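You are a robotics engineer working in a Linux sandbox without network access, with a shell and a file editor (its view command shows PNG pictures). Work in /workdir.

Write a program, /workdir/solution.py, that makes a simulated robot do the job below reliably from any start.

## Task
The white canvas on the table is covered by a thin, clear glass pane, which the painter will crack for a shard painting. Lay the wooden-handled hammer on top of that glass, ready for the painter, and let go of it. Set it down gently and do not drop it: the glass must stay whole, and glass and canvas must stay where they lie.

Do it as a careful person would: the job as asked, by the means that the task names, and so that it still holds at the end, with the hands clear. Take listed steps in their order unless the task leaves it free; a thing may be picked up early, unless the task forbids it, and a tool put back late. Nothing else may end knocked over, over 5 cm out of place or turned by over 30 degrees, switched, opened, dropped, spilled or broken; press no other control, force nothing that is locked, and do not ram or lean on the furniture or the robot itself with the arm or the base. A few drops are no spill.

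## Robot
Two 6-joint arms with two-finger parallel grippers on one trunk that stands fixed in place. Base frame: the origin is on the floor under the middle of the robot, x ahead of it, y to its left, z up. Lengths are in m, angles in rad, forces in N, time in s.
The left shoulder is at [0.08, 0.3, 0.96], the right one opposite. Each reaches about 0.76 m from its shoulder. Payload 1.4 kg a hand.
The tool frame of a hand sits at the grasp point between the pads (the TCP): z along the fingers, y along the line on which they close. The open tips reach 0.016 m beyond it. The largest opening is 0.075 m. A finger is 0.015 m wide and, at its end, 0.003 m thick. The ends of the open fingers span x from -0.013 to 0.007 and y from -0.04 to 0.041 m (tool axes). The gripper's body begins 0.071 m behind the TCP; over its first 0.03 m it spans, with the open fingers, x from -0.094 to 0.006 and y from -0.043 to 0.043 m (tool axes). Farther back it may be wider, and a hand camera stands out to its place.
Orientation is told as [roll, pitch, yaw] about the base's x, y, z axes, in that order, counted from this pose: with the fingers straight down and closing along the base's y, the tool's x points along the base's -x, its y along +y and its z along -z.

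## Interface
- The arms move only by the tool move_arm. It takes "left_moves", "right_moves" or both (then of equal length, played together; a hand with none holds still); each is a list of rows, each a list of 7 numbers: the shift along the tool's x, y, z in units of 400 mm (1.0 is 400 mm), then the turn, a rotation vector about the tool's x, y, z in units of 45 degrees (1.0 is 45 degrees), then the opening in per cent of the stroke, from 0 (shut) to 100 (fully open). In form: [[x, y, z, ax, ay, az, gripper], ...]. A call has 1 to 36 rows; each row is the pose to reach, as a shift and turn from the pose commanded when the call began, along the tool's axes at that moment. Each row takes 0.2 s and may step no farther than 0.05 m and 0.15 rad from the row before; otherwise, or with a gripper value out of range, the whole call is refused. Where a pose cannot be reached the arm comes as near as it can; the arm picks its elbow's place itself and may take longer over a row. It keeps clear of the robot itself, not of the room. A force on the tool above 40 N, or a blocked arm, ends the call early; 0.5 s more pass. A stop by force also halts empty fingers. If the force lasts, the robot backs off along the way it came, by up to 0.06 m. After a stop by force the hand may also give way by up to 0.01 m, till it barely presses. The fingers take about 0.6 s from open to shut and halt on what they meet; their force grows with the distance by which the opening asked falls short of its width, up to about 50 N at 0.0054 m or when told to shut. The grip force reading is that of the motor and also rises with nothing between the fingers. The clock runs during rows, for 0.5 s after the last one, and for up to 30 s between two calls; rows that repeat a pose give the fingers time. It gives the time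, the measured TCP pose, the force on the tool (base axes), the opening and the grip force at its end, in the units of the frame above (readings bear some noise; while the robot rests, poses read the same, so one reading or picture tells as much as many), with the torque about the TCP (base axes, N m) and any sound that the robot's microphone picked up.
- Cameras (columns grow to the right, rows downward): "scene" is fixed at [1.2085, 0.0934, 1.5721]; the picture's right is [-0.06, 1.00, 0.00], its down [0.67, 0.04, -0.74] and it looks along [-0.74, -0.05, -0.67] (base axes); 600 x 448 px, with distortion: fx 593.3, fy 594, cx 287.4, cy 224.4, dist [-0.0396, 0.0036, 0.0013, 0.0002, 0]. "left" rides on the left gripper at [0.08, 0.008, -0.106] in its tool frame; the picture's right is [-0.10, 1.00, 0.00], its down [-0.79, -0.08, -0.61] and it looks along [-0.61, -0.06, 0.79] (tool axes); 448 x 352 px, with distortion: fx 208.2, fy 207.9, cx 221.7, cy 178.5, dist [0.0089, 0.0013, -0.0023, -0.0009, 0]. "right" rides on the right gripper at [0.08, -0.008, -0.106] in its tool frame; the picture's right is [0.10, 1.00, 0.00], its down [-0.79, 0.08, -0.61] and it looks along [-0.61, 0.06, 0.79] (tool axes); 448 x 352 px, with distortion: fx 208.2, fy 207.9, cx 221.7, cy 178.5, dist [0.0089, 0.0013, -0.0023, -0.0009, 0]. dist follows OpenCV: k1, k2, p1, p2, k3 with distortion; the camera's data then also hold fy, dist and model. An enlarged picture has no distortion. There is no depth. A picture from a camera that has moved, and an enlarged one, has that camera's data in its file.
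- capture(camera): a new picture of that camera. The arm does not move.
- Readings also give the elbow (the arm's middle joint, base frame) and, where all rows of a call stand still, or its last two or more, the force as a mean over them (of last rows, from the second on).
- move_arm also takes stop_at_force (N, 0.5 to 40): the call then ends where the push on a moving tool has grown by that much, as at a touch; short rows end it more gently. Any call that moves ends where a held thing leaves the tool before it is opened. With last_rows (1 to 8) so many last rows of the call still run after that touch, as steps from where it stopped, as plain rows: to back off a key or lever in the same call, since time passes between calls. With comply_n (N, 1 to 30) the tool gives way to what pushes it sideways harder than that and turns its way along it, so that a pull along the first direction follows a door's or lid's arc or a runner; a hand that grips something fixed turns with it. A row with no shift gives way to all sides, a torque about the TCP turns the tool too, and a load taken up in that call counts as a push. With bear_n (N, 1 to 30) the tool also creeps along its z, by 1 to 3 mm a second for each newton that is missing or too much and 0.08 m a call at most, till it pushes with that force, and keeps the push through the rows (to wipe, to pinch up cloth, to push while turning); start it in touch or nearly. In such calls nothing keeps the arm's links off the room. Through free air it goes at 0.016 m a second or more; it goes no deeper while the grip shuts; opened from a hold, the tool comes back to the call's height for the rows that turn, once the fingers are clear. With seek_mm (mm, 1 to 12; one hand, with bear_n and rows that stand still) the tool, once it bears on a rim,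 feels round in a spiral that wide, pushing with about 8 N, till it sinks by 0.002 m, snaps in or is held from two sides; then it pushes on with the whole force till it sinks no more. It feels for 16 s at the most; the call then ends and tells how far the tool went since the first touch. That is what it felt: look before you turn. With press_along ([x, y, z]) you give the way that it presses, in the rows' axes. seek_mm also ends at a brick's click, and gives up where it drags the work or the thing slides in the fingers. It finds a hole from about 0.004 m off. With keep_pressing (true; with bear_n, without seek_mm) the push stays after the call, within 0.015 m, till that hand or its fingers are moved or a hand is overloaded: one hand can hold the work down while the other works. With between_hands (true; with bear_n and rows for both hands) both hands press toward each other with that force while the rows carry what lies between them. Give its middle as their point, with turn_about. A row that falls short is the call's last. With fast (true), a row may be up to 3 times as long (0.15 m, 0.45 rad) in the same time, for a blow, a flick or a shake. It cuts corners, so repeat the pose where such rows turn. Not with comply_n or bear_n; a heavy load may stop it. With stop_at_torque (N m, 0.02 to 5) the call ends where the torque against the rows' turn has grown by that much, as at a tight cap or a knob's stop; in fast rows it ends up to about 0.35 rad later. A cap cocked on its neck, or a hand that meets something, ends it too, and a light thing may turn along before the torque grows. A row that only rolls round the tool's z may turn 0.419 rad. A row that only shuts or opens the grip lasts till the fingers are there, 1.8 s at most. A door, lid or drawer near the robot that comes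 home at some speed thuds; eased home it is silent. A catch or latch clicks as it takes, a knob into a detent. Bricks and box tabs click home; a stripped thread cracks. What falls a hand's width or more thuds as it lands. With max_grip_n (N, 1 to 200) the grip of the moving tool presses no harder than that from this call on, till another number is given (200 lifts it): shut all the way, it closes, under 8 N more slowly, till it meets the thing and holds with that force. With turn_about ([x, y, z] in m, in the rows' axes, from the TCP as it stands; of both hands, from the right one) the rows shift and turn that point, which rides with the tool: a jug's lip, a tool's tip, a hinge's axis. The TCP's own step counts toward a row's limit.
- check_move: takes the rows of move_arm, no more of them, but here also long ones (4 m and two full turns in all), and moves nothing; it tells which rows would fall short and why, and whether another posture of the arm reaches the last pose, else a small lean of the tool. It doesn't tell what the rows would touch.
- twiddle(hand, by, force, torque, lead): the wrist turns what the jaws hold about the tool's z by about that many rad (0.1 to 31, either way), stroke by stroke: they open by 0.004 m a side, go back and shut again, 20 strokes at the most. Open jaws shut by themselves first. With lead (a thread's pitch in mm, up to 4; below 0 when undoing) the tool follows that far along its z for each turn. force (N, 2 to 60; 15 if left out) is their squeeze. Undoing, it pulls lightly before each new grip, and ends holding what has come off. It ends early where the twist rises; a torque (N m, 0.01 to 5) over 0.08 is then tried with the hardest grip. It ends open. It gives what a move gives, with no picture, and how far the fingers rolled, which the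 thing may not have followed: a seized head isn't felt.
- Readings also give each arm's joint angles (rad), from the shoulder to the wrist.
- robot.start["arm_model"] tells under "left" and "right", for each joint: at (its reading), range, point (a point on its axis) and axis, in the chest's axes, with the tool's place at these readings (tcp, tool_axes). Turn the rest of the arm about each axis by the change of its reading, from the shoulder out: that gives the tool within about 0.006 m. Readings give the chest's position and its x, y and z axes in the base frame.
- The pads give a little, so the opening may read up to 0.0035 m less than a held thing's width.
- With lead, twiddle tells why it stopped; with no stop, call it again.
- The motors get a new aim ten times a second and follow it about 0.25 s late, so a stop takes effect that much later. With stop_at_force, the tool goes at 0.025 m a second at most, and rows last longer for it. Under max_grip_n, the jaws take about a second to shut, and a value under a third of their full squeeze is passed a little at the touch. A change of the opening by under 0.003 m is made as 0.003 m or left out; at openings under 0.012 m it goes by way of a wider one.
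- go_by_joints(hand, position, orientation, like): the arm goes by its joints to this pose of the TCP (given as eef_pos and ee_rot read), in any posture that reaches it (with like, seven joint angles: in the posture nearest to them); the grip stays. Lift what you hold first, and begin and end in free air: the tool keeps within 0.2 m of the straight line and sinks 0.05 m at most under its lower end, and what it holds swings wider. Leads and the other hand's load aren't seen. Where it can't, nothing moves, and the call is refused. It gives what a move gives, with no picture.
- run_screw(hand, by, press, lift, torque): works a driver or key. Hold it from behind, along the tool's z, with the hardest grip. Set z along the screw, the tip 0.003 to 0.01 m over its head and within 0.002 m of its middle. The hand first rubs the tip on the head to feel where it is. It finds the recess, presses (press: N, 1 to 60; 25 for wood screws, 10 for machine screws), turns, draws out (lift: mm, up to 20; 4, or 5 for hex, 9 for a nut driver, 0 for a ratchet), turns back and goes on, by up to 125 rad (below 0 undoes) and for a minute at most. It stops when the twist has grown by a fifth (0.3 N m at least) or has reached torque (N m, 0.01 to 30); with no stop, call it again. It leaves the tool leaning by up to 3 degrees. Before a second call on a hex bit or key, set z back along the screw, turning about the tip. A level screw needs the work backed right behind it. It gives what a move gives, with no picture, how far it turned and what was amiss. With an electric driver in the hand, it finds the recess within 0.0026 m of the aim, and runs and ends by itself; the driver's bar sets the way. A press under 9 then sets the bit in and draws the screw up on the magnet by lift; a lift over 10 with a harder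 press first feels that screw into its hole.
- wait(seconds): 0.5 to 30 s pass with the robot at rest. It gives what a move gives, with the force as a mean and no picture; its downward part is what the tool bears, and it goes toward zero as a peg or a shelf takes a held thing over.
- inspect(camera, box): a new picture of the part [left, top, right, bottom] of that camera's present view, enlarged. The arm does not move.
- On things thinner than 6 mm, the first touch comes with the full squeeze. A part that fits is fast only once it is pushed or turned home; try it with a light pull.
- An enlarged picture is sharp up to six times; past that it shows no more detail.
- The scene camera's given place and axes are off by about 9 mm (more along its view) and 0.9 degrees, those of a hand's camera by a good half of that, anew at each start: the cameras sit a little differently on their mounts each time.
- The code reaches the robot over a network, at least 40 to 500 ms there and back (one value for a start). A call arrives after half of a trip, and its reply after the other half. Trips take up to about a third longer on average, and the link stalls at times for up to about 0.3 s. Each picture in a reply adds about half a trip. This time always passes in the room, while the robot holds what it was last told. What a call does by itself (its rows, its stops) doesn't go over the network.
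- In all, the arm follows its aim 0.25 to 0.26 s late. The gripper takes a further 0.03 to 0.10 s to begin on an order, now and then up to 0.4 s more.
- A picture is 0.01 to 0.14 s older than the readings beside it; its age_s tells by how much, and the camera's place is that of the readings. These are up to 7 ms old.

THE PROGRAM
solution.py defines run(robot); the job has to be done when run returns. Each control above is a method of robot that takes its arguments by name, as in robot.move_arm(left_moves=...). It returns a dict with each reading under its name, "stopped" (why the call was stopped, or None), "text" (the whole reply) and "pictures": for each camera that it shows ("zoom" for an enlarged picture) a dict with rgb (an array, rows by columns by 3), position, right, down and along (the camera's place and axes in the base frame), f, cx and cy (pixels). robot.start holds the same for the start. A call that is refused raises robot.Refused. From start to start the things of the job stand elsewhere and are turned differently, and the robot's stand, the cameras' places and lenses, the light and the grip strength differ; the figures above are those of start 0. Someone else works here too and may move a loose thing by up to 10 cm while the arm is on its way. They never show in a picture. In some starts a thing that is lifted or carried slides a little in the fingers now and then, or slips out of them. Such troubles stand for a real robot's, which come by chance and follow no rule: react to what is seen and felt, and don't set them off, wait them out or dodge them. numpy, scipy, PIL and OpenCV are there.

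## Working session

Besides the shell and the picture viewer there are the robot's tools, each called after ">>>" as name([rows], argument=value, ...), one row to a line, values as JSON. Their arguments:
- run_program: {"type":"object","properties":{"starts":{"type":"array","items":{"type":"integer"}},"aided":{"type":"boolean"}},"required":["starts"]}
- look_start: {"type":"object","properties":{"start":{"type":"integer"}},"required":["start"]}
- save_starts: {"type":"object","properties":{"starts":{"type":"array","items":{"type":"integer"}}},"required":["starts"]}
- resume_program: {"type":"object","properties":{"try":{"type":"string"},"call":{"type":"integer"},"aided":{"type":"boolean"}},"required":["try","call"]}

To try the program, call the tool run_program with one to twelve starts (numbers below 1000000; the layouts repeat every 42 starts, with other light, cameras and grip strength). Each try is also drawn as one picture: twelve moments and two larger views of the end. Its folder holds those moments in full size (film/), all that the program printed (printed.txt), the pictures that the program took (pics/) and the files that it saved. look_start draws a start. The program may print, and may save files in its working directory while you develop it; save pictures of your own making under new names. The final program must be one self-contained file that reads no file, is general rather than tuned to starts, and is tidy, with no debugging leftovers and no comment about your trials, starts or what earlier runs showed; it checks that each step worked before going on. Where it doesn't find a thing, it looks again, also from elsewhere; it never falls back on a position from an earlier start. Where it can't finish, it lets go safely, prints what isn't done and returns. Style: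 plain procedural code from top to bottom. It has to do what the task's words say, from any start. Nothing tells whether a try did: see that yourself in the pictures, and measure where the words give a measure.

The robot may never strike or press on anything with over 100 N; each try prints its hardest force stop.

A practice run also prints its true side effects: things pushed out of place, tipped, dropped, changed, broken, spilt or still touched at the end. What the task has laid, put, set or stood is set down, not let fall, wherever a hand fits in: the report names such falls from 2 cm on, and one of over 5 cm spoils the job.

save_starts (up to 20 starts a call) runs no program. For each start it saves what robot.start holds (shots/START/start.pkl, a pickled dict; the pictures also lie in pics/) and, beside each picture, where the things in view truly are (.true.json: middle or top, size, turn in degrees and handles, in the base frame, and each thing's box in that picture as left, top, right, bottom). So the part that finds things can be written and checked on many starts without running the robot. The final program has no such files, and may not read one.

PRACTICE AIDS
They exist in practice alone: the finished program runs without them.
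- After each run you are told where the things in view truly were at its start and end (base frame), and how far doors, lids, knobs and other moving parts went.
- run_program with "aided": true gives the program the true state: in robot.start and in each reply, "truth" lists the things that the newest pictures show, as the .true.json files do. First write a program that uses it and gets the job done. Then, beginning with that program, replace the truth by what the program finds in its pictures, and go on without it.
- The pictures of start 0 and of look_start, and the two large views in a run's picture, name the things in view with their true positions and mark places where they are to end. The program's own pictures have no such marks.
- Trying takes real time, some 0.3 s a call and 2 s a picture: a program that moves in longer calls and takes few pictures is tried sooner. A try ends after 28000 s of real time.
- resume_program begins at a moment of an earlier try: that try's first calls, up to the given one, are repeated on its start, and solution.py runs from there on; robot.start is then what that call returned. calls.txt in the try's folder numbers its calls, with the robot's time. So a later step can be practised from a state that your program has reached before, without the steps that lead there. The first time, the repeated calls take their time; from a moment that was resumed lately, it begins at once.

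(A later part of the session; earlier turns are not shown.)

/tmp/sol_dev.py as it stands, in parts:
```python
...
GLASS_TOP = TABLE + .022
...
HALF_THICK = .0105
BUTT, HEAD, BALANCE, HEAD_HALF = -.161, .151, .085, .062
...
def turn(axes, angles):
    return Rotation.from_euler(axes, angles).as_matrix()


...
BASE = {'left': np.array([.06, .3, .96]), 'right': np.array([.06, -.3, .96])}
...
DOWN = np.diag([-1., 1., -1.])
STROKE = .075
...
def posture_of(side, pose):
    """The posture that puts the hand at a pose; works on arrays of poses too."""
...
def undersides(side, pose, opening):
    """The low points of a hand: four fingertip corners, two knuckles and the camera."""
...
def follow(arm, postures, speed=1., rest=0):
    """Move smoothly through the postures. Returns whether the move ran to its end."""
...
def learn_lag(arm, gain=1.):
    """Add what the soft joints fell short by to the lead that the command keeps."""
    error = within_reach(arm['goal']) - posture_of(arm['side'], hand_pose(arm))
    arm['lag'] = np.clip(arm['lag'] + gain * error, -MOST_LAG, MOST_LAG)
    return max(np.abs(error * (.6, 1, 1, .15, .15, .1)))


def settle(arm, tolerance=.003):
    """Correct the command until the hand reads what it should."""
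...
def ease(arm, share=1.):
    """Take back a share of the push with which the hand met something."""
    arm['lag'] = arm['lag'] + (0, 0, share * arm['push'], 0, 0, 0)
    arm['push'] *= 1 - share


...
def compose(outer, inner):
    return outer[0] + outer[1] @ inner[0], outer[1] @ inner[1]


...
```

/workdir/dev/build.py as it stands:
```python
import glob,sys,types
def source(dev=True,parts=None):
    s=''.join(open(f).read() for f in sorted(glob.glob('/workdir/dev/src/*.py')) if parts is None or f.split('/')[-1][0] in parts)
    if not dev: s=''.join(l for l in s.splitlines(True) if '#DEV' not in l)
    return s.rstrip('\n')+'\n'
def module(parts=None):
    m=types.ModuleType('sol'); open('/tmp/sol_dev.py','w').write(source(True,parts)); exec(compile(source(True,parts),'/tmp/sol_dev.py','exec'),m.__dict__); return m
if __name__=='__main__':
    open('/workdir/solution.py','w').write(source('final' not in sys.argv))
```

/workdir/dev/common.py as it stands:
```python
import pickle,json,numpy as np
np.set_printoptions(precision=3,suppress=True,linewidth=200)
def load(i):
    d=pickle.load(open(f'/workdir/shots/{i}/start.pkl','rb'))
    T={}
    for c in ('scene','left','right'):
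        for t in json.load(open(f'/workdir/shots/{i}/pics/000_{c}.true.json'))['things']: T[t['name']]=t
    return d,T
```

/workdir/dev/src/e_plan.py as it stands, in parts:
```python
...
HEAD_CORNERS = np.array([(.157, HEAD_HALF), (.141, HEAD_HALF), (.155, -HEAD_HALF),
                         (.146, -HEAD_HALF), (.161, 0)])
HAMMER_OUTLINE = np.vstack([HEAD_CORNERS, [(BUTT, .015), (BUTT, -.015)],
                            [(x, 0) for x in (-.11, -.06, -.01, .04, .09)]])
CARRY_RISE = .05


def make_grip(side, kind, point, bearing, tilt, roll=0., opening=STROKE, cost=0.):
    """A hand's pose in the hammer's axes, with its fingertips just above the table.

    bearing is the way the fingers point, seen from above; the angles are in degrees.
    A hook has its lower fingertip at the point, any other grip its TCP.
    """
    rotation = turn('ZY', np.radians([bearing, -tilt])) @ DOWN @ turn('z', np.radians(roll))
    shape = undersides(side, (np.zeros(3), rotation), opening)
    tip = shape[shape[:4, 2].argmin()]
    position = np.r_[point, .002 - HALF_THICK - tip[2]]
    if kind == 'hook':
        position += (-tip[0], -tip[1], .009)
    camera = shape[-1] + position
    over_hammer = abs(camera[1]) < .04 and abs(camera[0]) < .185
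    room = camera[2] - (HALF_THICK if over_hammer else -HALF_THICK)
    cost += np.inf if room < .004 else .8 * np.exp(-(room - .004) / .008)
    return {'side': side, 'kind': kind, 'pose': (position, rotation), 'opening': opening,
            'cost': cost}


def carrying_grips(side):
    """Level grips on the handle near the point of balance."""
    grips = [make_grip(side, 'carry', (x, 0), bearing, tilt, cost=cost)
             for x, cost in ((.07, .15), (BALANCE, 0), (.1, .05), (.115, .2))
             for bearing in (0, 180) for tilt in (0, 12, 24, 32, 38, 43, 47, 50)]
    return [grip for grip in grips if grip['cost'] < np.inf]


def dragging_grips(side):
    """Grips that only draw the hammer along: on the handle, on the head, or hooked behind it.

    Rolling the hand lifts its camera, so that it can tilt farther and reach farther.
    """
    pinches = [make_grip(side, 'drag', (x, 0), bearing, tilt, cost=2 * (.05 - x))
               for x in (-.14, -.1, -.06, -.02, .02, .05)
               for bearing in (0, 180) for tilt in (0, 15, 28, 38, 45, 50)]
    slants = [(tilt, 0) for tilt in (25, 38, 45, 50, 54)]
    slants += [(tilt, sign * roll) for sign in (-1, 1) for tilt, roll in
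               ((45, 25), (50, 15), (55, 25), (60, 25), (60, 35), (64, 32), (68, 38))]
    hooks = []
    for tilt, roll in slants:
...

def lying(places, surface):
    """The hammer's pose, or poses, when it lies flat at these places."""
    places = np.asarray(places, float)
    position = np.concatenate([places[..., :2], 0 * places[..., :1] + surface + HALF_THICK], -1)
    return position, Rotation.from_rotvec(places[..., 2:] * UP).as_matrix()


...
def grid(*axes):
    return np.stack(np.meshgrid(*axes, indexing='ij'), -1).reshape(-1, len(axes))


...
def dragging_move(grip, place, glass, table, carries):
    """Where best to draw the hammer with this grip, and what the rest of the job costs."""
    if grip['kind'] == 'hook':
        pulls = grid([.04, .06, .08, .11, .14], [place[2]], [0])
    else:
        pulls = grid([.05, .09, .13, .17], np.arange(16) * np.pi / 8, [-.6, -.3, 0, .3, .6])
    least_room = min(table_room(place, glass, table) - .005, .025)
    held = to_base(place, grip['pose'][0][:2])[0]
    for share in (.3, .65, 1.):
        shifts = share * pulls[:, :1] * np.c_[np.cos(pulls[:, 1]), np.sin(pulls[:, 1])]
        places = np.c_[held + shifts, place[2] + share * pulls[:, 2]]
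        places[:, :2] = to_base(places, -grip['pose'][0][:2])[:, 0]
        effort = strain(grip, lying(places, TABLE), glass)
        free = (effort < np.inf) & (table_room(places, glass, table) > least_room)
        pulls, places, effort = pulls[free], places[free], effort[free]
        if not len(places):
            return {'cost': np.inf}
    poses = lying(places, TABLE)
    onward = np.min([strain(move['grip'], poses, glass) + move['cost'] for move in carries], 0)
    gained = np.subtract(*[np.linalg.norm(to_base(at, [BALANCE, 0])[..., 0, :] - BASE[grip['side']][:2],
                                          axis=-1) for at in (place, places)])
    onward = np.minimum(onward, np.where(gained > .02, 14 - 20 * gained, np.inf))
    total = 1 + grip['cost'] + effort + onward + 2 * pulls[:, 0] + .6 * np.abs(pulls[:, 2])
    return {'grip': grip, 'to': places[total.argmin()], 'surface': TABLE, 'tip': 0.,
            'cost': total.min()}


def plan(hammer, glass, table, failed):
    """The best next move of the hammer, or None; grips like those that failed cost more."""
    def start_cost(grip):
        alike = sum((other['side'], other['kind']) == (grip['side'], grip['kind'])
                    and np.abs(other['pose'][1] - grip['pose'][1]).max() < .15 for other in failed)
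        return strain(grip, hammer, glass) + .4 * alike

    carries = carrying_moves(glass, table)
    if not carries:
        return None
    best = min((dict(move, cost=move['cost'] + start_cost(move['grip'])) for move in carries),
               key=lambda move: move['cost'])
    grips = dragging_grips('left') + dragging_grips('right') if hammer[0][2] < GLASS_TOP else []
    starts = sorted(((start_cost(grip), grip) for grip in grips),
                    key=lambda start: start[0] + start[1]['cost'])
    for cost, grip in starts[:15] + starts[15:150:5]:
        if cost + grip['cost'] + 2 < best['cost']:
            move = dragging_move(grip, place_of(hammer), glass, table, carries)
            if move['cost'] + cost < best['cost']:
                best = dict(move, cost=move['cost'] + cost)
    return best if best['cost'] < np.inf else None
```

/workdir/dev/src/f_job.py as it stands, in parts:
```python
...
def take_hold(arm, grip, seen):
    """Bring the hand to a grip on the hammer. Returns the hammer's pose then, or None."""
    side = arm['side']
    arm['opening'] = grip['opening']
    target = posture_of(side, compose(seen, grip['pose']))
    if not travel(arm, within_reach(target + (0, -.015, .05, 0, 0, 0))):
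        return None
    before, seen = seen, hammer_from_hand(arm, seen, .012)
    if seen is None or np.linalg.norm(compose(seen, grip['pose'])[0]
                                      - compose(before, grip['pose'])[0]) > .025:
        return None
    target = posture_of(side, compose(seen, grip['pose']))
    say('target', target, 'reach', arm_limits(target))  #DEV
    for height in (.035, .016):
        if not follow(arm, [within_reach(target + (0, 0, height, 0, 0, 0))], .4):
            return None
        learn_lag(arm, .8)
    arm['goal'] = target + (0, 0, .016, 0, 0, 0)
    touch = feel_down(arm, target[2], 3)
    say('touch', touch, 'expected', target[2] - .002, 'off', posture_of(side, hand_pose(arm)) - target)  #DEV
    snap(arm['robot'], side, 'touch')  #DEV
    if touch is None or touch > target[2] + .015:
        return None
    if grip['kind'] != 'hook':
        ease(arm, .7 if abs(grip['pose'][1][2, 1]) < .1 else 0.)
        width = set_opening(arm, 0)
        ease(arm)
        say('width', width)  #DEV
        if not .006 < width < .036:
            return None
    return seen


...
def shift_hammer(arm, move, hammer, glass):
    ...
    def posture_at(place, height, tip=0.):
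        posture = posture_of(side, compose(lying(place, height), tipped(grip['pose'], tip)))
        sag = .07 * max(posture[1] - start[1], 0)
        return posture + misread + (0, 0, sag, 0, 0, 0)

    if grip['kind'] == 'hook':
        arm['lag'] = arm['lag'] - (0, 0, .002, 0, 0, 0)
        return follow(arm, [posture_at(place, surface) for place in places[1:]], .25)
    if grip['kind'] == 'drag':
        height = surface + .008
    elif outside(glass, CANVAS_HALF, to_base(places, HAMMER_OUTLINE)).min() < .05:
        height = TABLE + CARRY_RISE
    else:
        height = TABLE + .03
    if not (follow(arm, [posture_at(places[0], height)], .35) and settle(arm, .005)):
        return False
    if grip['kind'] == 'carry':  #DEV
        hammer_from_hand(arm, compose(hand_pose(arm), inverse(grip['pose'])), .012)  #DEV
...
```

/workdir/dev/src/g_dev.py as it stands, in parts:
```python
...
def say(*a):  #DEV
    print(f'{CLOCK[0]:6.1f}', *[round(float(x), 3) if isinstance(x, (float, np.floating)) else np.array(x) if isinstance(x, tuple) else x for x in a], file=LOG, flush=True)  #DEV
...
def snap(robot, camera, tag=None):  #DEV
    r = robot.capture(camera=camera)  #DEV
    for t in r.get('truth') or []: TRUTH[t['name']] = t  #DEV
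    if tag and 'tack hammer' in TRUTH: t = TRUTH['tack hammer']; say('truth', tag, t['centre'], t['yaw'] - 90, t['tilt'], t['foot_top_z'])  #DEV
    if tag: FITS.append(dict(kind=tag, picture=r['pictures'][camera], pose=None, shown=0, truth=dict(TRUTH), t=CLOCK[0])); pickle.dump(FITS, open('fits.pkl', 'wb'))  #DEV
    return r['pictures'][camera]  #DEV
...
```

View /workdir/pics/show.png

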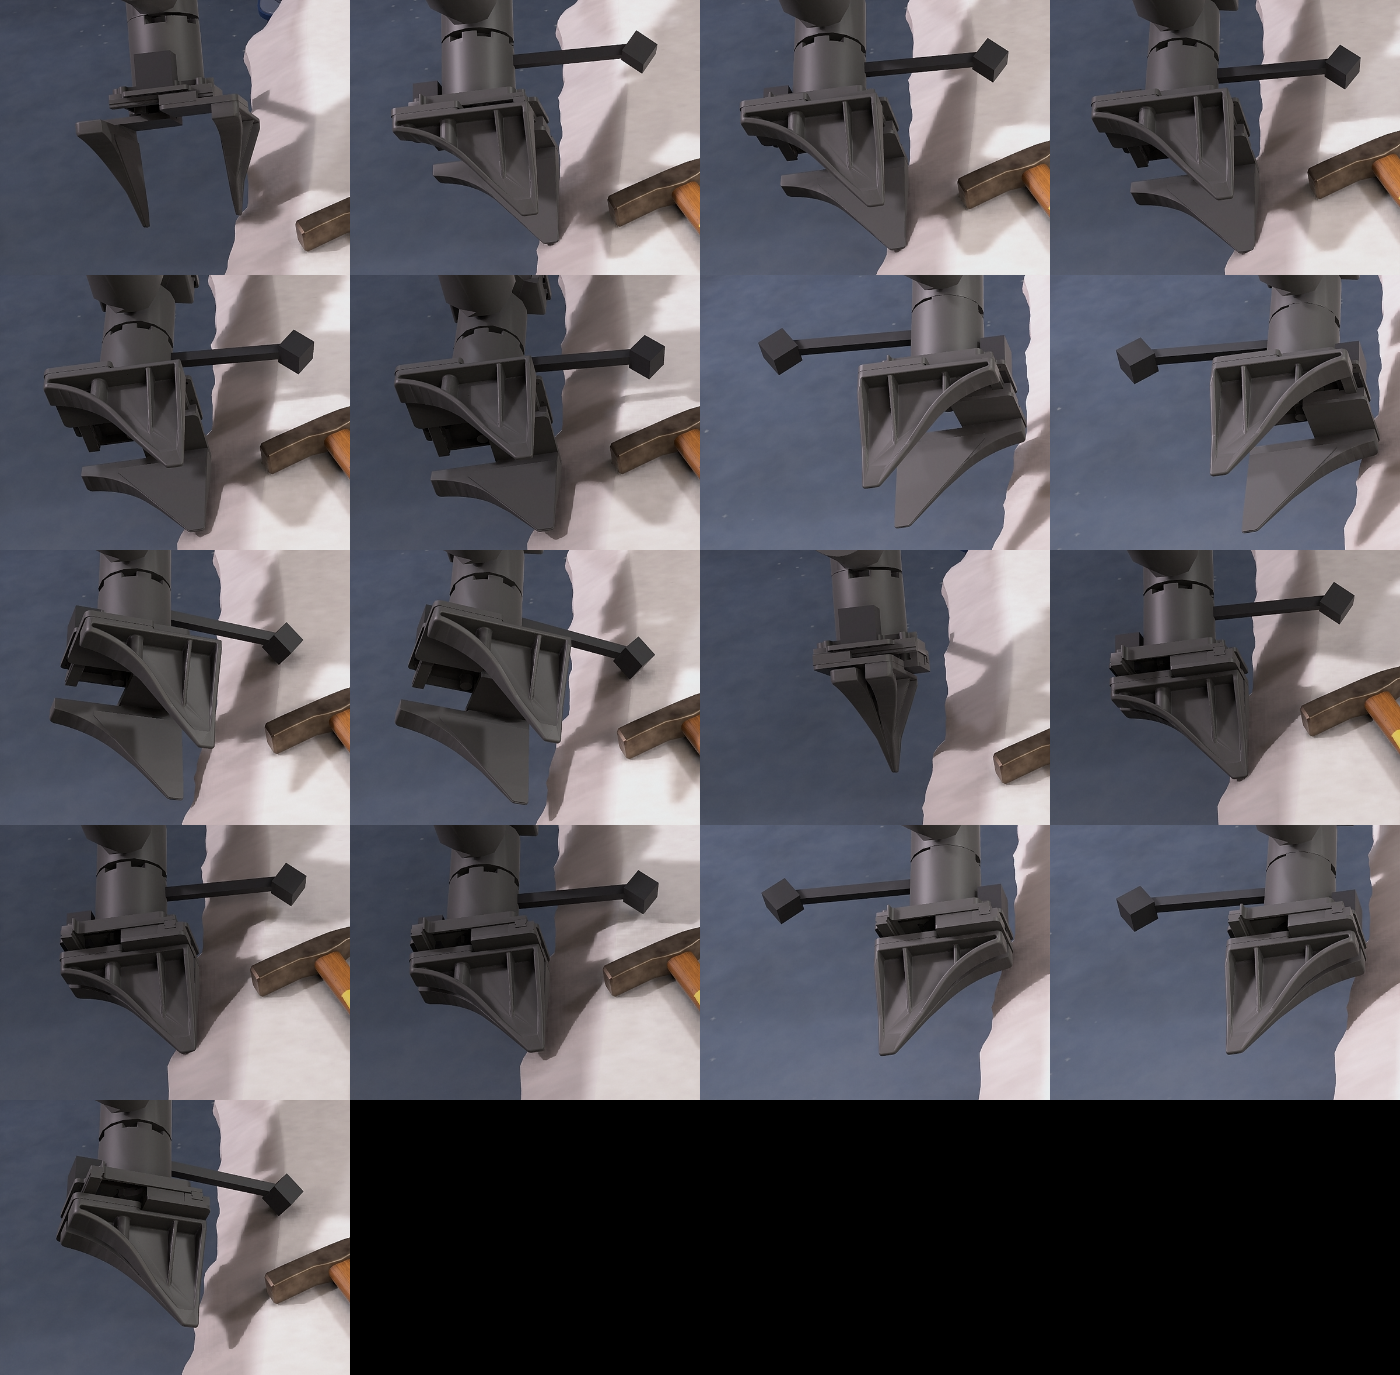

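```bash
cd /workdir && python3 - <<'E'
import re
p='dev/src/e_plan.py'; s=open(p).read()
a=s.index('def make_grip'); b=s.index('def lying')
new='''def make_grip(side, kind, point, bearing, tilt, roll=0., opening=STROKE, cost=0.):
    """A hand's pose in the hammer's axes, with its fingertips just above the table.

    bearing is the way the fingers point, seen from above; the angles are in degrees.
    A grip that pinches has its TCP at the point, any other its lowest fingertip.
    """
    rotation = turn('ZY', np.radians([bearing, -tilt])) @ DOWN @ turn('z', np.radians(roll))
    shape = undersides(side, (np.zeros(3), rotation), opening)
    tip = shape[2 + shape[2:4, 2].argmin()]
    position = np.r_[point, .002 - HALF_THICK - tip[2]]
    if kind in ('hook', 'sweep'):
        position += (-tip[0], -tip[1], .009 * (kind == 'hook'))
    camera = shape[-1] + position
    over_hammer = abs(camera[1]) < .04 and abs(camera[0]) < .185
    room = camera[2] - (HALF_THICK if over_hammer else -HALF_THICK)
    cost += np.inf if room < .004 else .8 * np.exp(-(room - .004) / .008)
    return {'side': side, 'kind': kind, 'pose': (position, rotation), 'opening': opening,
            'cost': cost}


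def carrying_grips(side):
    """Level grips on the handle near the point of balance."""
    grips = [make_grip(side, 'carry', (x, 0), bearing, tilt, cost=cost)
             for x, cost in ((.07, .15), (BALANCE, 0), (.1, .05), (.115, .2))
             for bearing in (0, 180) for tilt in (0, 12, 24, 32, 38, 43, 47, 50)]
    return [grip for grip in grips if grip['cost'] < np.inf]


def dragging_grips(side):
    """Level grips that only draw the hammer along: on the handle, or on an end of the head."""
    grips = [make_grip(side, 'drag', (x, 0), bearing, tilt, cost=2 * (.05 - x))
             for x in (-.14, -.1, -.06, -.02, .02, .05)
             for bearing in (0, 180) for tilt in (0, 15, 28, 38, 45, 50)]
    for tilt in (25, 38, 45, 50, 54):
        for askew in range(-30, 31, 10):
            twisted = (askew / 16) ** 2
            grips += [make_grip(side, 'drag', (x, 0), 180 + askew, tilt, 0, .056, .2 + twisted)
                      for x in (.1, .112) if tilt > 40]
            grips += [make_grip(side, 'drag', (HEAD, end * y), askew - 90 * end, tilt, 0, .05,
                                cost + twisted)
                      for end in (-1, 1) for y, cost in ((.042, .2), (.052, .6))]
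    return grips


def hooking_grips(side):
    """A fingertip hooked over the head. Rolling lifts the camera, so the hand can tilt farther."""
    return [dict(make_grip(side, 'hook', (HEAD - depth, end * .028), 180 + askew, tilt, end * roll,
                           STROKE if roll else .056, cost + (askew / 55) ** 2 + (tilt - 45) / 40),
                 pull=0.)
            for tilt, roll in ((50, 0), (54, 0), (50, 15), (55, 25), (60, 25), (60, 35), (64, 32))
            for askew in range(-40, 41, 10) for end in (-1, 1)
            for depth, cost in ((.035, .6 + HOOK), (.028, 1.1 + HOOK))]


def sweeping_grips(side):
    """The shut hand on its side, with the fingers' straight edge against a corner of the head.

    It pushes sideways and somewhat backward, and friction takes the head along.
    """
    grips = []
    for bearing in range(0, 360, 6):
        for way in (-1, 1):
            axes = turn('z', np.radians(bearing))[:2, :2] * (1, way)
            corner = HEAD_CORNERS[(HEAD_CORNERS @ axes[:, 1]).argmin()]
            beyond, beside = ((HAMMER_OUTLINE - corner) @ axes).T
            pull = np.radians(bearing + way * (90 + SWEEP_SLANT))
            for overlap, cost in ((.03, .8), (.022, 1.1), (.014, 2.)):
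                if np.maximum(beyond - overlap - .02, beside - .03)[len(HEAD_CORNERS):].min() > 0:
                    grips += [dict(make_grip(side, 'sweep', corner + overlap * axes[:, 0], bearing,
                                             tilt, 90 * way, 0., cost + (tilt - 50) / 60), pull=pull)
                              for tilt in (54, 62, 68)]
    return grips


'''
s=s[:a]+new+s[b:]
s=s.replace("CARRY_RISE = .05\n","CARRY_RISE = .05\nSWEEP_SLANT, SWEEP_GAP = 25, .016\nHOOK = 9\n")
s=s.replace("""    if grip['kind'] == 'hook':
        pulls = grid([.04, .06, .08, .11, .14], [place[2]], [0])""","""    if 'pull' in grip:
        pulls = grid([.04, .06, .08, .11, .14], [place[2] + grip['pull']], [0])""")
s=s.replace("""    grips = dragging_grips('left') + dragging_grips('right') if hammer[0][2] < GLASS_TOP else []
    starts = sorted(((start_cost(grip), grip) for grip in grips),
                    key=lambda start: start[0] + start[1]['cost'])
    for cost, grip in starts[:15] + starts[15:150:5]:
""","""    starts = []
    for kind in (dragging_grips, hooking_grips, sweeping_grips) * (hammer[0][2] < GLASS_TOP).item():
        ranked = sorted(((start_cost(grip), grip) for side in BASE for grip in kind(side)),
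                        key=lambda start: start[0] + start[1]['cost'])
        starts += ranked[:12] + ranked[12:150:4]
    for cost, grip in starts:
""")
open(p,'w').write(s)
E
python3 - <<'E'
import sys; sys.path.insert(0,'/workdir/dev'); import build, numpy as np
S=build.module('abcde')
g=S.sweeping_grips('right'); print(len(g))
for x in g[:400:60]:
    R=x['pose'][1]; print(np.round(x['pose'][0],3),np.round(R[:,0],2),np.round(R[:,2],2),round(np.degrees(x['pull'])),round(x['cost'],2))
E
python3 dev/t_plan.py 2 34 40 7 22 8 29 11
```

```text
816
[0.175 0.069 0.003] [-0. -1. -0.] [ 0.81  0.   -0.59] -115 0.87
[ 0.16  -0.067  0.003] [-0.5   0.87 -0.  ] [ 0.7   0.4  -0.59] 145 2.07
[ 0.165 -0.054  0.003] [-0.95  0.31 -0.  ] [ 0.25  0.77 -0.59] 187 1.17
[0.16  0.081 0.003] [-0.98 -0.21 -0.  ] [-0.17  0.79 -0.59] 217 0.91
[0.162 0.067 0.003] [-0.87 -0.5  -0.  ] [-0.4   0.7  -0.59] 235 2.07
[ 0.134 -0.062  0.003] [ 0.59  0.81 -0.  ] [-0.65  0.48 -0.59] 29 1.17
[0.142 0.074 0.003] [-0.31 -0.95 -0.  ] [-0.77  0.25 -0.59] 277 0.87
2 r:sweep(0.151,0.071 b162 t62 sl62)->T(0.83,0.05,-155) c16.6 l:sweep(0.129,-0.053 b132 t54 sl-54)->T(0.74,-0.02,-155) c5.5 r:carry(0.115,0.000 b180 t47 sl0)->G(0.56,0.28,-120) c2.5 margin [0.031 0.031] 0.0s 5.7s
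34 r:sweep(0.137,-0.045 b96 t54 sl-54)->T(0.78,-0.13,-98) c15.5 r:drag(0.151,-0.042 b100 t50 sl0)->T(0.68,-0.19,-132) c4.6 r:carry(0.085,0.000 b180 t38 sl0)->G(0.54,0.06,-120) c1.2 margin [0.036 0.034] 0.0s 6.6s
40 l:sweep(0.128,0.049 b-114 t62 sl62)->T(0.79,0.10,103) c15.3 l:sweep(0.132,0.045 b-96 t54 sl54)->T(0.75,0.16,103) c15.3 l:drag(0.151,0.042 b-100 t38 sl-0)->T(0.76,0.11,137) c7.6 l:carry(0.085,0.000 b180 t50 sl0)->T(0.53,-0.10,140) c4.4 l:carry(0.085,0.000 b180 t24 sl0)->G(0.44,0.37,-120) c1.3 margin [0.036 0.034] 0.0s 11.6s
7 r:sweep(0.130,-0.055 b132 t68 sl-68)->T(0.86,-0.22,-136) c15.6 r:drag(0.151,-0.052 b110 t50 sl0)->T(0.67,-0.18,-119) c7.0 r:carry(0.100,0.000 b180 t43 sl0)->G(0.47,0.00,-90) c1.6 margin [0.036 0.036] 0.0s 6.5s
22 r:sweep(0.134,-0.049 b108 t68 sl-68)->T(0.73,-0.14,-124) c5.3 r:drag(0.151,-0.042 b90 t38 sl-0)->T(0.64,-0.14,-124) c2.6 r:carry(0.085,0.000 b180 t38 sl0)->G(0.46,0.14,-90) c1.2 margin [0.036 0.036] 0.0s 6.3s
8 r:sweep(0.136,-0.067 b168 t62 sl-62)->T(0.79,-0.49,171) c5.0 r:carry(0.115,0.000 b180 t43 sl0)->G(0.46,-0.07,-90) c1.8 margin [0.036 0.036] 0.0s 5.2s
29 r:sweep(0.125,0.054 b-132 t62 sl62)->T(0.76,-0.20,158) c4.0 r:carry(0.115,0.000 b180 t43 sl0)->G(0.47,0.16,-90) c1.6 margin [0.036 0.036] 0.0s 4.6s
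11 l:sweep(0.132,-0.048 b114 t54 sl-54)->T(0.71,-0.06,-152) c4.6 r:carry(0.085,0.000 b180 t38 sl0)->T(0.60,0.00,-180) c2.4 l:carry(0.085,0.000 b180 t32 sl0)->G(0.49,0.39,-120) c1.2 margin [0.036 0.034] 0.0s 6.2s
```

```bash
cd /workdir && python3 - <<'E'
p='dev/src/f_job.py'; s=open(p).read()
s=s.replace("""    arm['opening'] = grip['opening']
    target = posture_of(side, compose(seen, grip['pose']))
    if not travel""","""    arm['opening'] = grip['opening']
    landing = compose(grip['pose'], (np.array([-SWEEP_GAP * (grip['kind'] == 'sweep'), 0, 0]), np.eye(3)))
    target = posture_of(side, compose(seen, landing))
    if not travel""")
s=s.replace("""    target = posture_of(side, compose(seen, grip['pose']))
    say('target'""","""    target = posture_of(side, compose(seen, landing))
    say('target'""")
s=s.replace("""    if grip['kind'] != 'hook':
        ease(arm, .7""","""    if grip['kind'] == 'sweep':
        ease(arm)
        target = posture_of(side, compose(seen, compose(grip['pose'], (np.array([.005, 0, 0]), np.eye(3)))))
        target[2] = touch + .002
        if not (follow(arm, [target], .3) and settle(arm)):
            return None
        snap(arm['robot'], side, 'contact'); snap(arm['robot'], 'scene', 'contact')  #DEV
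    elif grip['kind'] != 'hook':
        ease(arm, .7""")
s=s.replace("""    if grip['kind'] == 'drag':
        height = surface""","""    if grip['kind'] == 'sweep':
        for place in np.linspace(places[0], np.r_[places[-1, :2], places[0, 2]], 3 * len(places))[1:]:
            if not follow(arm, [posture_at(place, surface)], .3):
                return False
            learn_lag(arm, np.array([.7, .7, .2, .3, .7, .3]))
        snap(arm['robot'], side, 'swept'); snap(arm['robot'], 'scene', 'swept')  #DEV
        return True
    if grip['kind'] == 'drag':
        height = surface""")
open(p,'w').write(s)
E
python3 dev/build.py
```

```text
(no output)
```

>>> run_program(starts=[2,34,40,7,22,29], aided=true)

```text
start 2: the program ran to its end; ended at 102 s after 57 calls; force stops 1, the hardest at 40 N; side effects: none; picture: runs/025_start2/film.png
truly, at the start (base frame, m): tack hammer middle [0.9, -0.065, 0.87], turned -65.0 degrees; glass pane middle [0.538, 0.28, 0.881], turned 90.0 degrees; white canvas middle [0.538, 0.28, 0.87], turned 90.0 degrees
truly, at the end (base frame, m): tack hammer middle [0.899, -0.004, 0.87], turned -84.0 degrees; glass pane middle [0.538, 0.28, 0.881], turned 90.0 degrees
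Not done: the hammer does not lie on the glass.

start 34: the program ran to its end; ended at 112 s after 57 calls; force stops 0; side effects: none; picture: runs/025_start34/film.png
truly, at the start (base frame, m): tack hammer middle [0.808, -0.075, 0.87], turned -8.0 degrees; glass pane middle [0.52, 0.047, 0.881], turned 90.0 degrees; white canvas middle [0.52, 0.047, 0.87], turned 90.0 degrees
truly, at the end (base frame, m): tack hammer middle [0.783, -0.125, 0.87], turned 0.0 degrees; glass pane middle [0.519, 0.046, 0.881], turned 90.0 degrees
Not done: the hammer does not lie on the glass.

start 40: the program ran to its end; ended at 651 s after 428 calls; force stops 0; side effects: none; picture: runs/025_start40/film.png
truly, at the start (base frame, m): tack hammer middle [0.825, -0.04, 0.87], turned -167.0 degrees; glass pane middle [0.42, 0.365, 0.881], turned 90.0 degrees; white canvas middle [0.42, 0.365, 0.87], turned 90.0 degrees
truly, at the end (base frame, m): tack hammer middle [0.452, 0.359, 0.892], turned -29.0 degrees; glass pane middle [0.42, 0.365, 0.881], turned 90.0 degrees; white canvas middle [0.42, 0.365, 0.87], turned 90.0 degrees
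The hammer lies on the glass.

start 7: the program ran to its end; ended at 194 s after 107 calls; force stops 0; side effects: none; picture: runs/025_start7/film.png
truly, at the start (base frame, m): tack hammer middle [0.902, -0.153, 0.87], turned -46.0 degrees; glass pane middle [0.47, 0.003, 0.881], turned 90.0 degrees; white canvas middle [0.47, 0.003, 0.87], turned 90.0 degrees
truly, at the end (base frame, m): tack hammer middle [0.819, -0.211, 0.87], turned -13.0 degrees; glass pane middle [0.47, 0.003, 0.881], turned 90.0 degrees
Not done: the hammer does not lie on the glass.

start 22: the program ran to its end; ended at 207 s after 138 calls; force stops 0; side effects: none; picture: runs/025_start22/film.png
truly, at the start (base frame, m): tack hammer middle [0.823, -0.037, 0.87], turned -34.0 degrees; glass pane middle [0.47, 0.14, 0.881], turned 90.0 degrees; white canvas middle [0.47, 0.14, 0.87], turned 90.0 degrees
truly, at the end (base frame, m): tack hammer middle [0.465, 0.133, 0.892], turned -2.0 degrees; glass pane middle [0.461, 0.14, 0.881], turned 88.0 degrees
The hammer lies on the glass.

start 29: the program ran to its end; ended at 256 s after 153 calls; force stops 0; side effects: none; picture: runs/025_start29/film.png
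truly, at the start (base frame, m): tack hammer middle [0.867, -0.286, 0.87], turned -112.0 degrees; glass pane middle [0.47, 0.161, 0.88], turned 90.0 degrees; white canvas middle [0.47, 0.161, 0.869], turned 90.0 degrees
truly, at the end (base frame, m): tack hammer middle [0.451, 0.174, 0.892], turned -2.0 degrees; glass pane middle [0.47, 0.161, 0.881], turned 90.0 degrees
The hammer lies on the glass.
```

```bash
cd /workdir && for s in 2 34 7 22 29 40; do echo == $s; grep -E "PLAN|truth (touch|contact|swept|down)|FAILED|!!|width|touch " runs/025_start$s/log.txt | uniq | cut -c1-130 | awk '!/truth (contact|swept|down)/ || !seen[$1 $3]++' | head -40; done
```

```text
== 2
  22.9 PLAN r:sweep(0.152,0.071 b162 t68 sl68)->T(0.84,0.06,-155) c16.9
  47.0 touch 0.87 expected 0.877 off [ 0.     0.    -0.009  0.026  0.002 -0.001]
  47.0 truth touch [0.9, -0.065, 0.87] -155.0 0 [0.858, 0.881]
  52.0 truth contact [0.9, -0.065, 0.87] -155.0 0 [0.858, 0.881]
  58.7 !! stopped in row 1 (right hand): the force on the tool passed its limit at 40 N (the readings are from after the stop); th
  58.7 FAILED
  87.0 PLAN None
== 34
  27.9 PLAN r:sweep(0.137,-0.046 b96 t62 sl-62)->T(0.80,-0.12,-99) c15.6
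  53.9 touch 0.888 expected 0.876 off [-0.001  0.001  0.01   0.039  0.002  0.003]
  53.9 truth touch [0.808, -0.075, 0.87] -98.0 0 [0.858, 0.881]
  56.5 truth contact [0.808, -0.075, 0.87] -98.0 0 [0.858, 0.881]
  64.3 truth swept [0.785, -0.123, 0.87] -91.0 0 [0.858, 0.881]
  93.3 PLAN None
== 7
  31.7 PLAN r:sweep(0.129,-0.057 b138 t68 sl-68)->T(0.88,-0.23,-139) c15.7
  62.6 touch 0.895 expected 0.888 off [-0.002  0.001  0.006  0.029  0.002  0.004]
  62.6 truth touch [0.902, -0.153, 0.87] -136.0 0 [0.858, 0.881]
  65.5 truth contact [0.901, -0.153, 0.87] -136.0 0 [0.858, 0.881]
  75.2 truth swept [0.864, -0.182, 0.87] -118.0 0 [0.858, 0.881]
 108.1 PLAN r:sweep(0.134,-0.048 b108 t62 sl-62)->T(0.86,-0.22,-117) c15.8
 136.5 touch 0.886 expected 0.889 off [ 0.002  0.    -0.005  0.03  -0.006 -0.   ]
 136.5 truth touch [0.863, -0.182, 0.87] -117.0 0 [0.858, 0.881]
 140.4 truth contact [0.863, -0.182, 0.87] -117.0 0 [0.858, 0.881]
 146.6 truth swept [0.835, -0.199, 0.87] -107.0 0 [0.858, 0.881]
 176.6 PLAN None
== 22
  24.2 PLAN r:sweep(0.136,-0.048 b102 t68 sl-68)->T(0.73,-0.13,-123) c6.0
  45.5 touch 0.888 expected 0.881 off [ 0.    -0.01   0.005 -0.008 -0.005  0.004]
  45.5 truth touch [0.823, -0.037, 0.87] -124.0 0 [0.858, 0.881]
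  47.8 truth contact [0.823, -0.037, 0.87] -124.0 0 [0.858, 0.881]
  58.8 truth swept [0.747, -0.085, 0.87] -105.0 0 [0.858, 0.881]
  85.3 PLAN r:drag(0.151,-0.042 b90 t45 sl0)->T(0.66,-0.11,-121) c3.1
 109.8 touch 0.886 expected 0.886 off [ 0.001 -0.    -0.002  0.014  0.001  0.001]
 109.8 truth touch [0.747, -0.085, 0.87] -105.0 0 [0.858, 0.881]
 111.5 width 0.018
 143.1 PLAN r:carry(0.100,0.000 b180 t38 sl0)->G(0.46,0.15,-90) c1.2
 166.7 touch 0.882 expected 0.88 off [-0.002 -0.     0.     0.007  0.003  0.003]
 166.7 truth touch [0.651, -0.113, 0.87] -120.0 0 [0.858, 0.881]
 168.3 width 0.022
 192.0 truth down [0.465, 0.133, 0.89] -92.0 1 [0.878, 0.902]
== 29
  25.1 PLAN r:sweep(0.125,0.054 b-132 t62 sl62)->T(0.76,-0.19,160) c3.9
  53.1 touch 0.86 expected 0.857 off [-0.002  0.001  0.001  0.022  0.01   0.003]
  53.1 truth touch [0.867, -0.286, 0.87] -202.0 0 [0.858, 0.881]
  55.8 truth contact [0.867, -0.286, 0.87] -202.0 0 [0.858, 0.881]
  71.8 truth swept [0.747, -0.264, 0.87] -228.0 0 [0.858, 0.881]
  98.3 PLAN r:drag(0.151,0.042 b-90 t38 sl0)->T(0.66,-0.30,132) c2.6
 126.4 touch 0.871 expected 0.876 off [-0.001 -0.    -0.007  0.005  0.002  0.002]
 126.4 truth touch [0.745, -0.264, 0.87] -228.0 0 [0.858, 0.881]
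 128.4 width 0.019
 166.5 PLAN r:carry(0.085,0.000 b180 t38 sl0)->G(0.45,0.17,-90) c1.2
 198.4 touch 0.875 expected 0.886 off [ 0.005 -0.001 -0.013  0.013 -0.024 -0.004]
 198.4 truth touch [0.658, -0.298, 0.869] -230.0 1 [0.857, 0.881]
 200.4 width 0.022
 237.6 truth down [0.452, 0.174, 0.89] -92.0 1 [0.878, 0.902]
== 40
  21.3 PLAN l:sweep(0.128,0.050 b-114 t68 sl68)->T(0.81,0.08,101) c15.6
  41.6 touch 0.887 expected 0.881 off [-0.003  0.001  0.005  0.019  0.006 -0.003]
  41.6 truth touch [0.825, -0.04, 0.87] -257.0 0 [0.858, 0.881]
  43.8 truth contact [0.825, -0.04, 0.87] -257.0 0 [0.858, 0.881]
  57.6 truth swept [0.757, 0.058, 0.87] 76.0 0 [0.858, 0.881]
  86.7 PLAN l:sweep(0.166,0.045 b-84 t54 sl-54)->T(0.69,-0.06,75) c15.9
 112.5 touch 0.882 expected 0.88 off [ 0.002  0.001  0.     0.013 -0.005  0.001]
 112.5 truth touch [0.756, 0.061, 0.87] 76.0 0 [0.858, 0.881]
 115.0 truth contact [0.756, 0.061, 0.87] 76.0 0 [0.858, 0.881]
 129.4 truth swept [0.775, -0.043, 0.87] -263.0 0 [0.858, 0.881]
 158.1 PLAN l:sweep(0.129,0.048 b-108 t62 sl62)->T(0.76,0.08,96) c15.3
 181.1 touch 0.882 expected 0.88 off [ 0.     0.002  0.     0.021  0.006 -0.003]
 181.1 truth touch [0.778, -0.047, 0.87] -262.0 0 [0.858, 0.881]
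 183.5 truth contact [0.778, -0.047, 0.87] -262.0 0 [0.858, 0.881]
 197.7 truth swept [0.721, 0.058, 0.87] 75.0 0 [0.858, 0.881]
 227.4 PLAN l:sweep(0.166,0.045 b-84 t54 sl-54)->T(0.70,0.01,73) c15.8
 252.9 touch 0.88 expected 0.875 off [ 0.001  0.     0.003  0.023 -0.005 -0.   ]
 252.9 truth touch [0.717, 0.07, 0.87] 74.0 0 [0.858, 0.881]
 255.3 truth contact [0.717, 0.07, 0.87] 74.0 0 [0.858, 0.881]
 263.2 truth swept [0.72, 0.017, 0.87] 82.0 0 [0.858, 0.881]
 289.4 PLAN l:sweep(0.132,0.045 b-96 t54 sl54)->T(0.71,0.10,82) c15.8
 313.7 touch 0.883 expected 0.881 off [ 0.001 -0.    -0.     0.021  0.001  0.006]
 313.7 truth touch [0.72, 0.003, 0.87] 84.0 0 [0.858, 0.881]
 316.2 truth contact [0.72, 0.003, 0.87] 84.0 0 [0.858, 0.881]
 327.9 truth swept [0.694, 0.096, 0.87] 72.0 0 [0.858, 0.881]
 357.0 PLAN l:sweep(0.166,0.045 b-84 t54 sl-54)->T(0.64,0.01,70) c16.0
 381.6 touch 0.88 expected 0.875 off [ 0.004  0.001  0.003  0.02  -0.01   0.001]
 381.6 truth touch [0.692, 0.105, 0.87] 71.0 0 [0.858, 0.881]
 384.0 truth contact [0.692, 0.105, 0.87] 71.0 0 [0.858, 0.881]
 395.4 truth swept [0.696, 0.011, 0.87] 87.0 0 [0.858, 0.881]
 422.4 PLAN l:drag(0.151,0.052 b-90 t38 sl0)->T(0.54,-0.13,69) c5.6
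 444.3 touch 0.885 expected 0.89 off [ 0.003 -0.002 -0.006  0.015 -0.002  0.006]
 444.3 truth touch [0.698, 0.007, 0.87] 88.0 0 [0.858, 0.881]
 446.1 width 0.02
 483.6 PLAN r:carry(0.085,0.000 b0 t38 sl0)->T(0.45,0.00,-20) c2.7
 497.3 FAILED
 521.0 PLAN r:drag(-0.060,0.000 b0 t28 sl0)->T(0.44,-0.08,83) c3.1
 543.4 touch 0.88 expected 0.879 off [ 0.001 -0.002 -0.001  0.01   0.004 -0.003]
 543.4 truth touch [0.587, -0.1, 0.87] 70.0 0 [0.858, 0.881]
 545.2 width 0.023
```

```bash
cd /workdir && awk '/target/{f=1} f' runs/025_start2/log.txt | head -42 | cut -c1-190; cat dev/show.py
```

```text
  35.3 target [0.051 0.589 0.879 1.221 0.083 1.501] reach [0.016 1.675]
  37.9    . r [0.05  0.587 0.908 1.212 0.079 1.513] err [  0   2   6   9   4 -12] lead [-2  1 -6 -3  6 -8] F [-18   0   2] 0.0
  38.9    . r [0.051 0.589 0.896 1.219 0.085 1.502] err [ 0  0 -1  2 -2 -1] lead [-2  1 -8 -3  4 -6] F [6 0 1] 0.0
  39.7    . r [0.051 0.589 0.892 1.219 0.084 1.5  ] err [ 0 -1 -1  2  0  1] lead [-2  0 -8 -1  4 -5] F [-2  0  1] 0.0
  40.5    . r [0.051 0.59  0.886 1.217 0.083 1.5  ] err [ 0 -1  1  4  0  2] lead [-2  0 -6  1  4 -5] F [-5  0  2] 0.0
  41.3    . r [0.052 0.59  0.888 1.23  0.083 1.5  ] err [-1 -1 -5 -9  0  1] lead [ -3  -1 -13 -11   4  -4] F [-2 -1  2] 0.0
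  42.1    . r [0.052 0.59  0.884 1.228 0.083 1.5  ] err [-1 -1 -5 -7  0  1] lead [ -3  -1 -12  -9   4  -4] F [2 0 2] 0.0
  42.9    . r [0.051 0.589 0.878 1.226 0.084 1.499] err [ 0 -1 -3 -5 -1  2] lead [ -3  -1 -11  -9   3  -4] F [-3 -1  2] 0.0
  43.7    . r [0.051 0.588 0.874 1.226 0.083 1.499] err [-1  0 -3 -5  0  2] lead [ -3  -1 -10 -11   4  -3] F [2 0 0] 0.0
  44.5    . r [0.051 0.588 0.872 1.226 0.084 1.499] err [ 0  0 -5 -5 -1  2] lead [ -3   0 -12 -13   3  -2] F [-9  0  4] 0.0
  45.3    . r [0.05  0.588 0.871 1.236 0.085 1.499] err [  1   0  -8 -15  -2   2] lead [ -2   0 -16 -24   1  -1] F [7 1 1] 0.0
  46.2    . r [0.05  0.588 0.87  1.24  0.086 1.499] err [  1   0 -11 -19  -3   2] lead [ -2   0 -18 -28   1  -2] F [-17   0   4] 0.0
  47.0    . r [0.051 0.589 0.87  1.247 0.085 1.5  ] err [  0   0 -15 -26  -2   1] lead [ -3  -1 -22 -35   2  -3] F [-8 -1  5] 0.0
  47.0 touch 0.87 expected 0.877 off [ 0.     0.    -0.009  0.026  0.002 -0.001]
  47.0 truth touch [0.9, -0.065, 0.87] -155.0 0 [0.858, 0.881]
  48.4    . r [0.066 0.587 0.872 1.25  0.045 1.51 ] err [ 20   0   0 -28   5   4] lead [ 17  -1 -10 -37   8   0] F [11 -1 -1] 0.0
  49.4    . r [0.073 0.587 0.872 1.232 0.026 1.514] err [ 13  -1   0 -11  24  -1] lead [ 28  -2 -10 -45  32  -1] F [-4 -4  0] 0.0
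  50.4    . r [0.077 0.588 0.873 1.23  0.024 1.515] err [ 9 -1 -1 -9 26 -1] lead [ 36  -2 -11 -53  55  -2] F [-1 -4  0] 0.0
  51.2    . r [0.081 0.587 0.875 1.229 0.037 1.518] err [ 5  0 -3 -7 12 -5] lead [ 40  -2 -14 -60  65  -7] F [12 -3 -1] 0.0
  52.0    . r [0.083 0.586 0.875 1.229 0.04  1.517] err [ 4  1 -3 -7 10 -4] lead [ 43  -1 -16 -66  73 -10] F [-4 -5  1] 0.0
  52.0 truth contact [0.9, -0.065, 0.87] -155.0 0 [0.858, 0.881]
  52.0 truth contact [0.9, -0.065, 0.87] -155.0 0 [0.858, 0.881]
  53.4    . r [0.099 0.584 0.878 1.23  0.011 1.522] err [ 7 -2 -6 -8 20 -2] lead [ 46  -3 -20 -67  84  -8] F [16 -4 -2] 0.0
  54.6    . r [ 0.107  0.579  0.878  1.241 -0.015  1.532] err [ 18  -1  -6 -19  29  -4] lead [ 62  -4 -21 -80 106 -10] F [ 9 -6  0] 0.0
  55.8    . r [ 0.117  0.574  0.879  1.241 -0.042  1.536] err [ 28  -1  -7 -19  37   0] lead [ 84  -4 -23 -86 135  -8] F [ 9 -9  1] 0.0
  57.1    . r [ 0.14   0.571  0.886  1.255 -0.026  1.518] err [ 26  -2 -14 -33   3  25] lead [  86   -6  -32 -105  123   17] F [  7 -10   2] 0.0
  58.1    . r [ 0.186  0.567  0.888  1.262 -0.006  1.54 ] err [ -1  -1 -16 -40 -37  11] lead [  59   -6  -37 -122   83   10] F [ 9 -2  0] 0.0
  58.7    . r [0.226 0.566 0.889 1.26  0.019 1.543] err [-20  -4 -17 -38 -81  16] lead [  40  -10  -41 -132   14   18] F [1 1 0] 0.0
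  58.7 !! stopped in row 1 (right hand): the force on the tool passed its limit at 40 N (the readings are from after the stop); the commanded pose is now the measured one []
  58.7 FAILED
  60.3    . r [0.224 0.566 0.916 1.232 0.022 1.543] err [ 2  0 18 28 -3  0] lead [ 2  0 18 28 -3  0] F [-2  0 -2] 0.0
  61.3    . r [0.228 0.566 0.93  1.251 0.02  1.544] err [-1  0  4  9 -1 -2] lead [ 1  0 20 34 -3 -2] F [-4  0 -2] 0.0
  62.7    . r [0.226 0.567 0.999 1.248 0.019 1.543] err [ 1 -1 -4 12  0 -1] lead [ 1 -1 15 29  0 -1] F [-5 -1 -3] 0.0
  67.3    . r [-0.732  0.366  0.996  0.623  0.002  0.538] err [-518 -116    4 -373   -2 -538] lead [-5 -7  2  5  4 -3] F [ 5 -4  1] 0.0
  70.2    . r [-1.24   0.254  1.017  0.279 -0.01   0.003] err [-10  -4 -17 -29  10  -3] lead [-9 -4 -1 -1  9 -3] F [ 2 -2  2] 0.0
  71.2    . r [-1.249  0.251  1.003  0.243 -0.003 -0.001] err [-1 -1 -3  7  3  1] lead [-10  -4  -3   8  11  -2] F [ 2 -4  4] 0.0
  71.2 fit scene #8 0.988 [0.909 0.004 0.87 ] -175 vs truth [-11.  -8.   0.] [ 0.  0. -1.] tilt 0 [0.858, 0.881]
  71.2 glass [0.549 0.289 1.571] 1.44
  83.2    . l [-0.177  0.493  0.981  0.731 -0.003 -0.003] err [-217   36   -6   69    3    3] lead [-3  0 -3 -2  3  3] F [-12   2  -4] 0.075
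  85.2    . l [-0.386  0.528  0.981  0.806 -0.003  0.   ] err [-7  1 -6 -6  3  0] lead [-7  1 -6 -6  3  0] F [-9  4 -2] 0.075
  86.2    . l [-0.401  0.53   0.965  0.787  0.    -0.   ] err [ 7 -1 10 13  0  0] lead [-6  0  1  2  6 -1] F [ 5 -2  2] 0.075
  87.0    . l [-0.398  0.53   0.975  0.801  0.001  0.001] err [ 4 -1  1 -1 -1 -1] lead [-3 -1  0  0  5 -2] F [ 8 -3  3] 0.075
"""python3 dev/show.py RUNDIR [idx...] -> pics/show.png with overlays of logged fits"""
import sys,pickle; sys.path.insert(0,'/workdir/dev')
import build,cv2,numpy as np
S=build.module('abcde')
def draw(e,txt,size=(400,314)):
    p=e['picture']; im=p['rgb'].copy()
    if e['pose'] is not None:
        pts=S.outline(p,e['pose'])[:,:3]
        for q in S.project(p,pts@e['pose'][1].T+e['pose'][0]): cv2.circle(im,tuple(np.clip(q,-1e4,1e4).astype(int).tolist()),1 if e['kind']=='hand' else 0,(0,255,0),-1)
    im=cv2.resize(im,size); cv2.putText(im,txt,(4,size[1]-8),0,.55,(255,255,0),2); return im
def sheet(ims,cols=5,out='/workdir/pics/show.png'):
    ims=list(ims); cols=min(cols,len(ims))
    while len(ims)%cols: ims.append(ims[0]*0)
    cv2.imwrite(out,np.vstack([np.hstack(ims[i:i+cols]) for i in range(0,len(ims),cols)])[...,::-1])
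if __name__=='__main__':
    ims=[]
    for a in sys.argv[1:]:
        d,_,idx=a.partition(':'); F=pickle.load(open(f'/workdir/runs/{d}/fits.pkl','rb'))
        idx=[int(i) for i in idx.split(',')] if idx else [i for i,e in enumerate(F) if e['kind']!='scene']
        ims+=[draw(F[i],f"{d[9:]} #{i} {F[i]['kind']} {F[i]['shown']:.2f}") for i in idx]
    sheet(ims)
```

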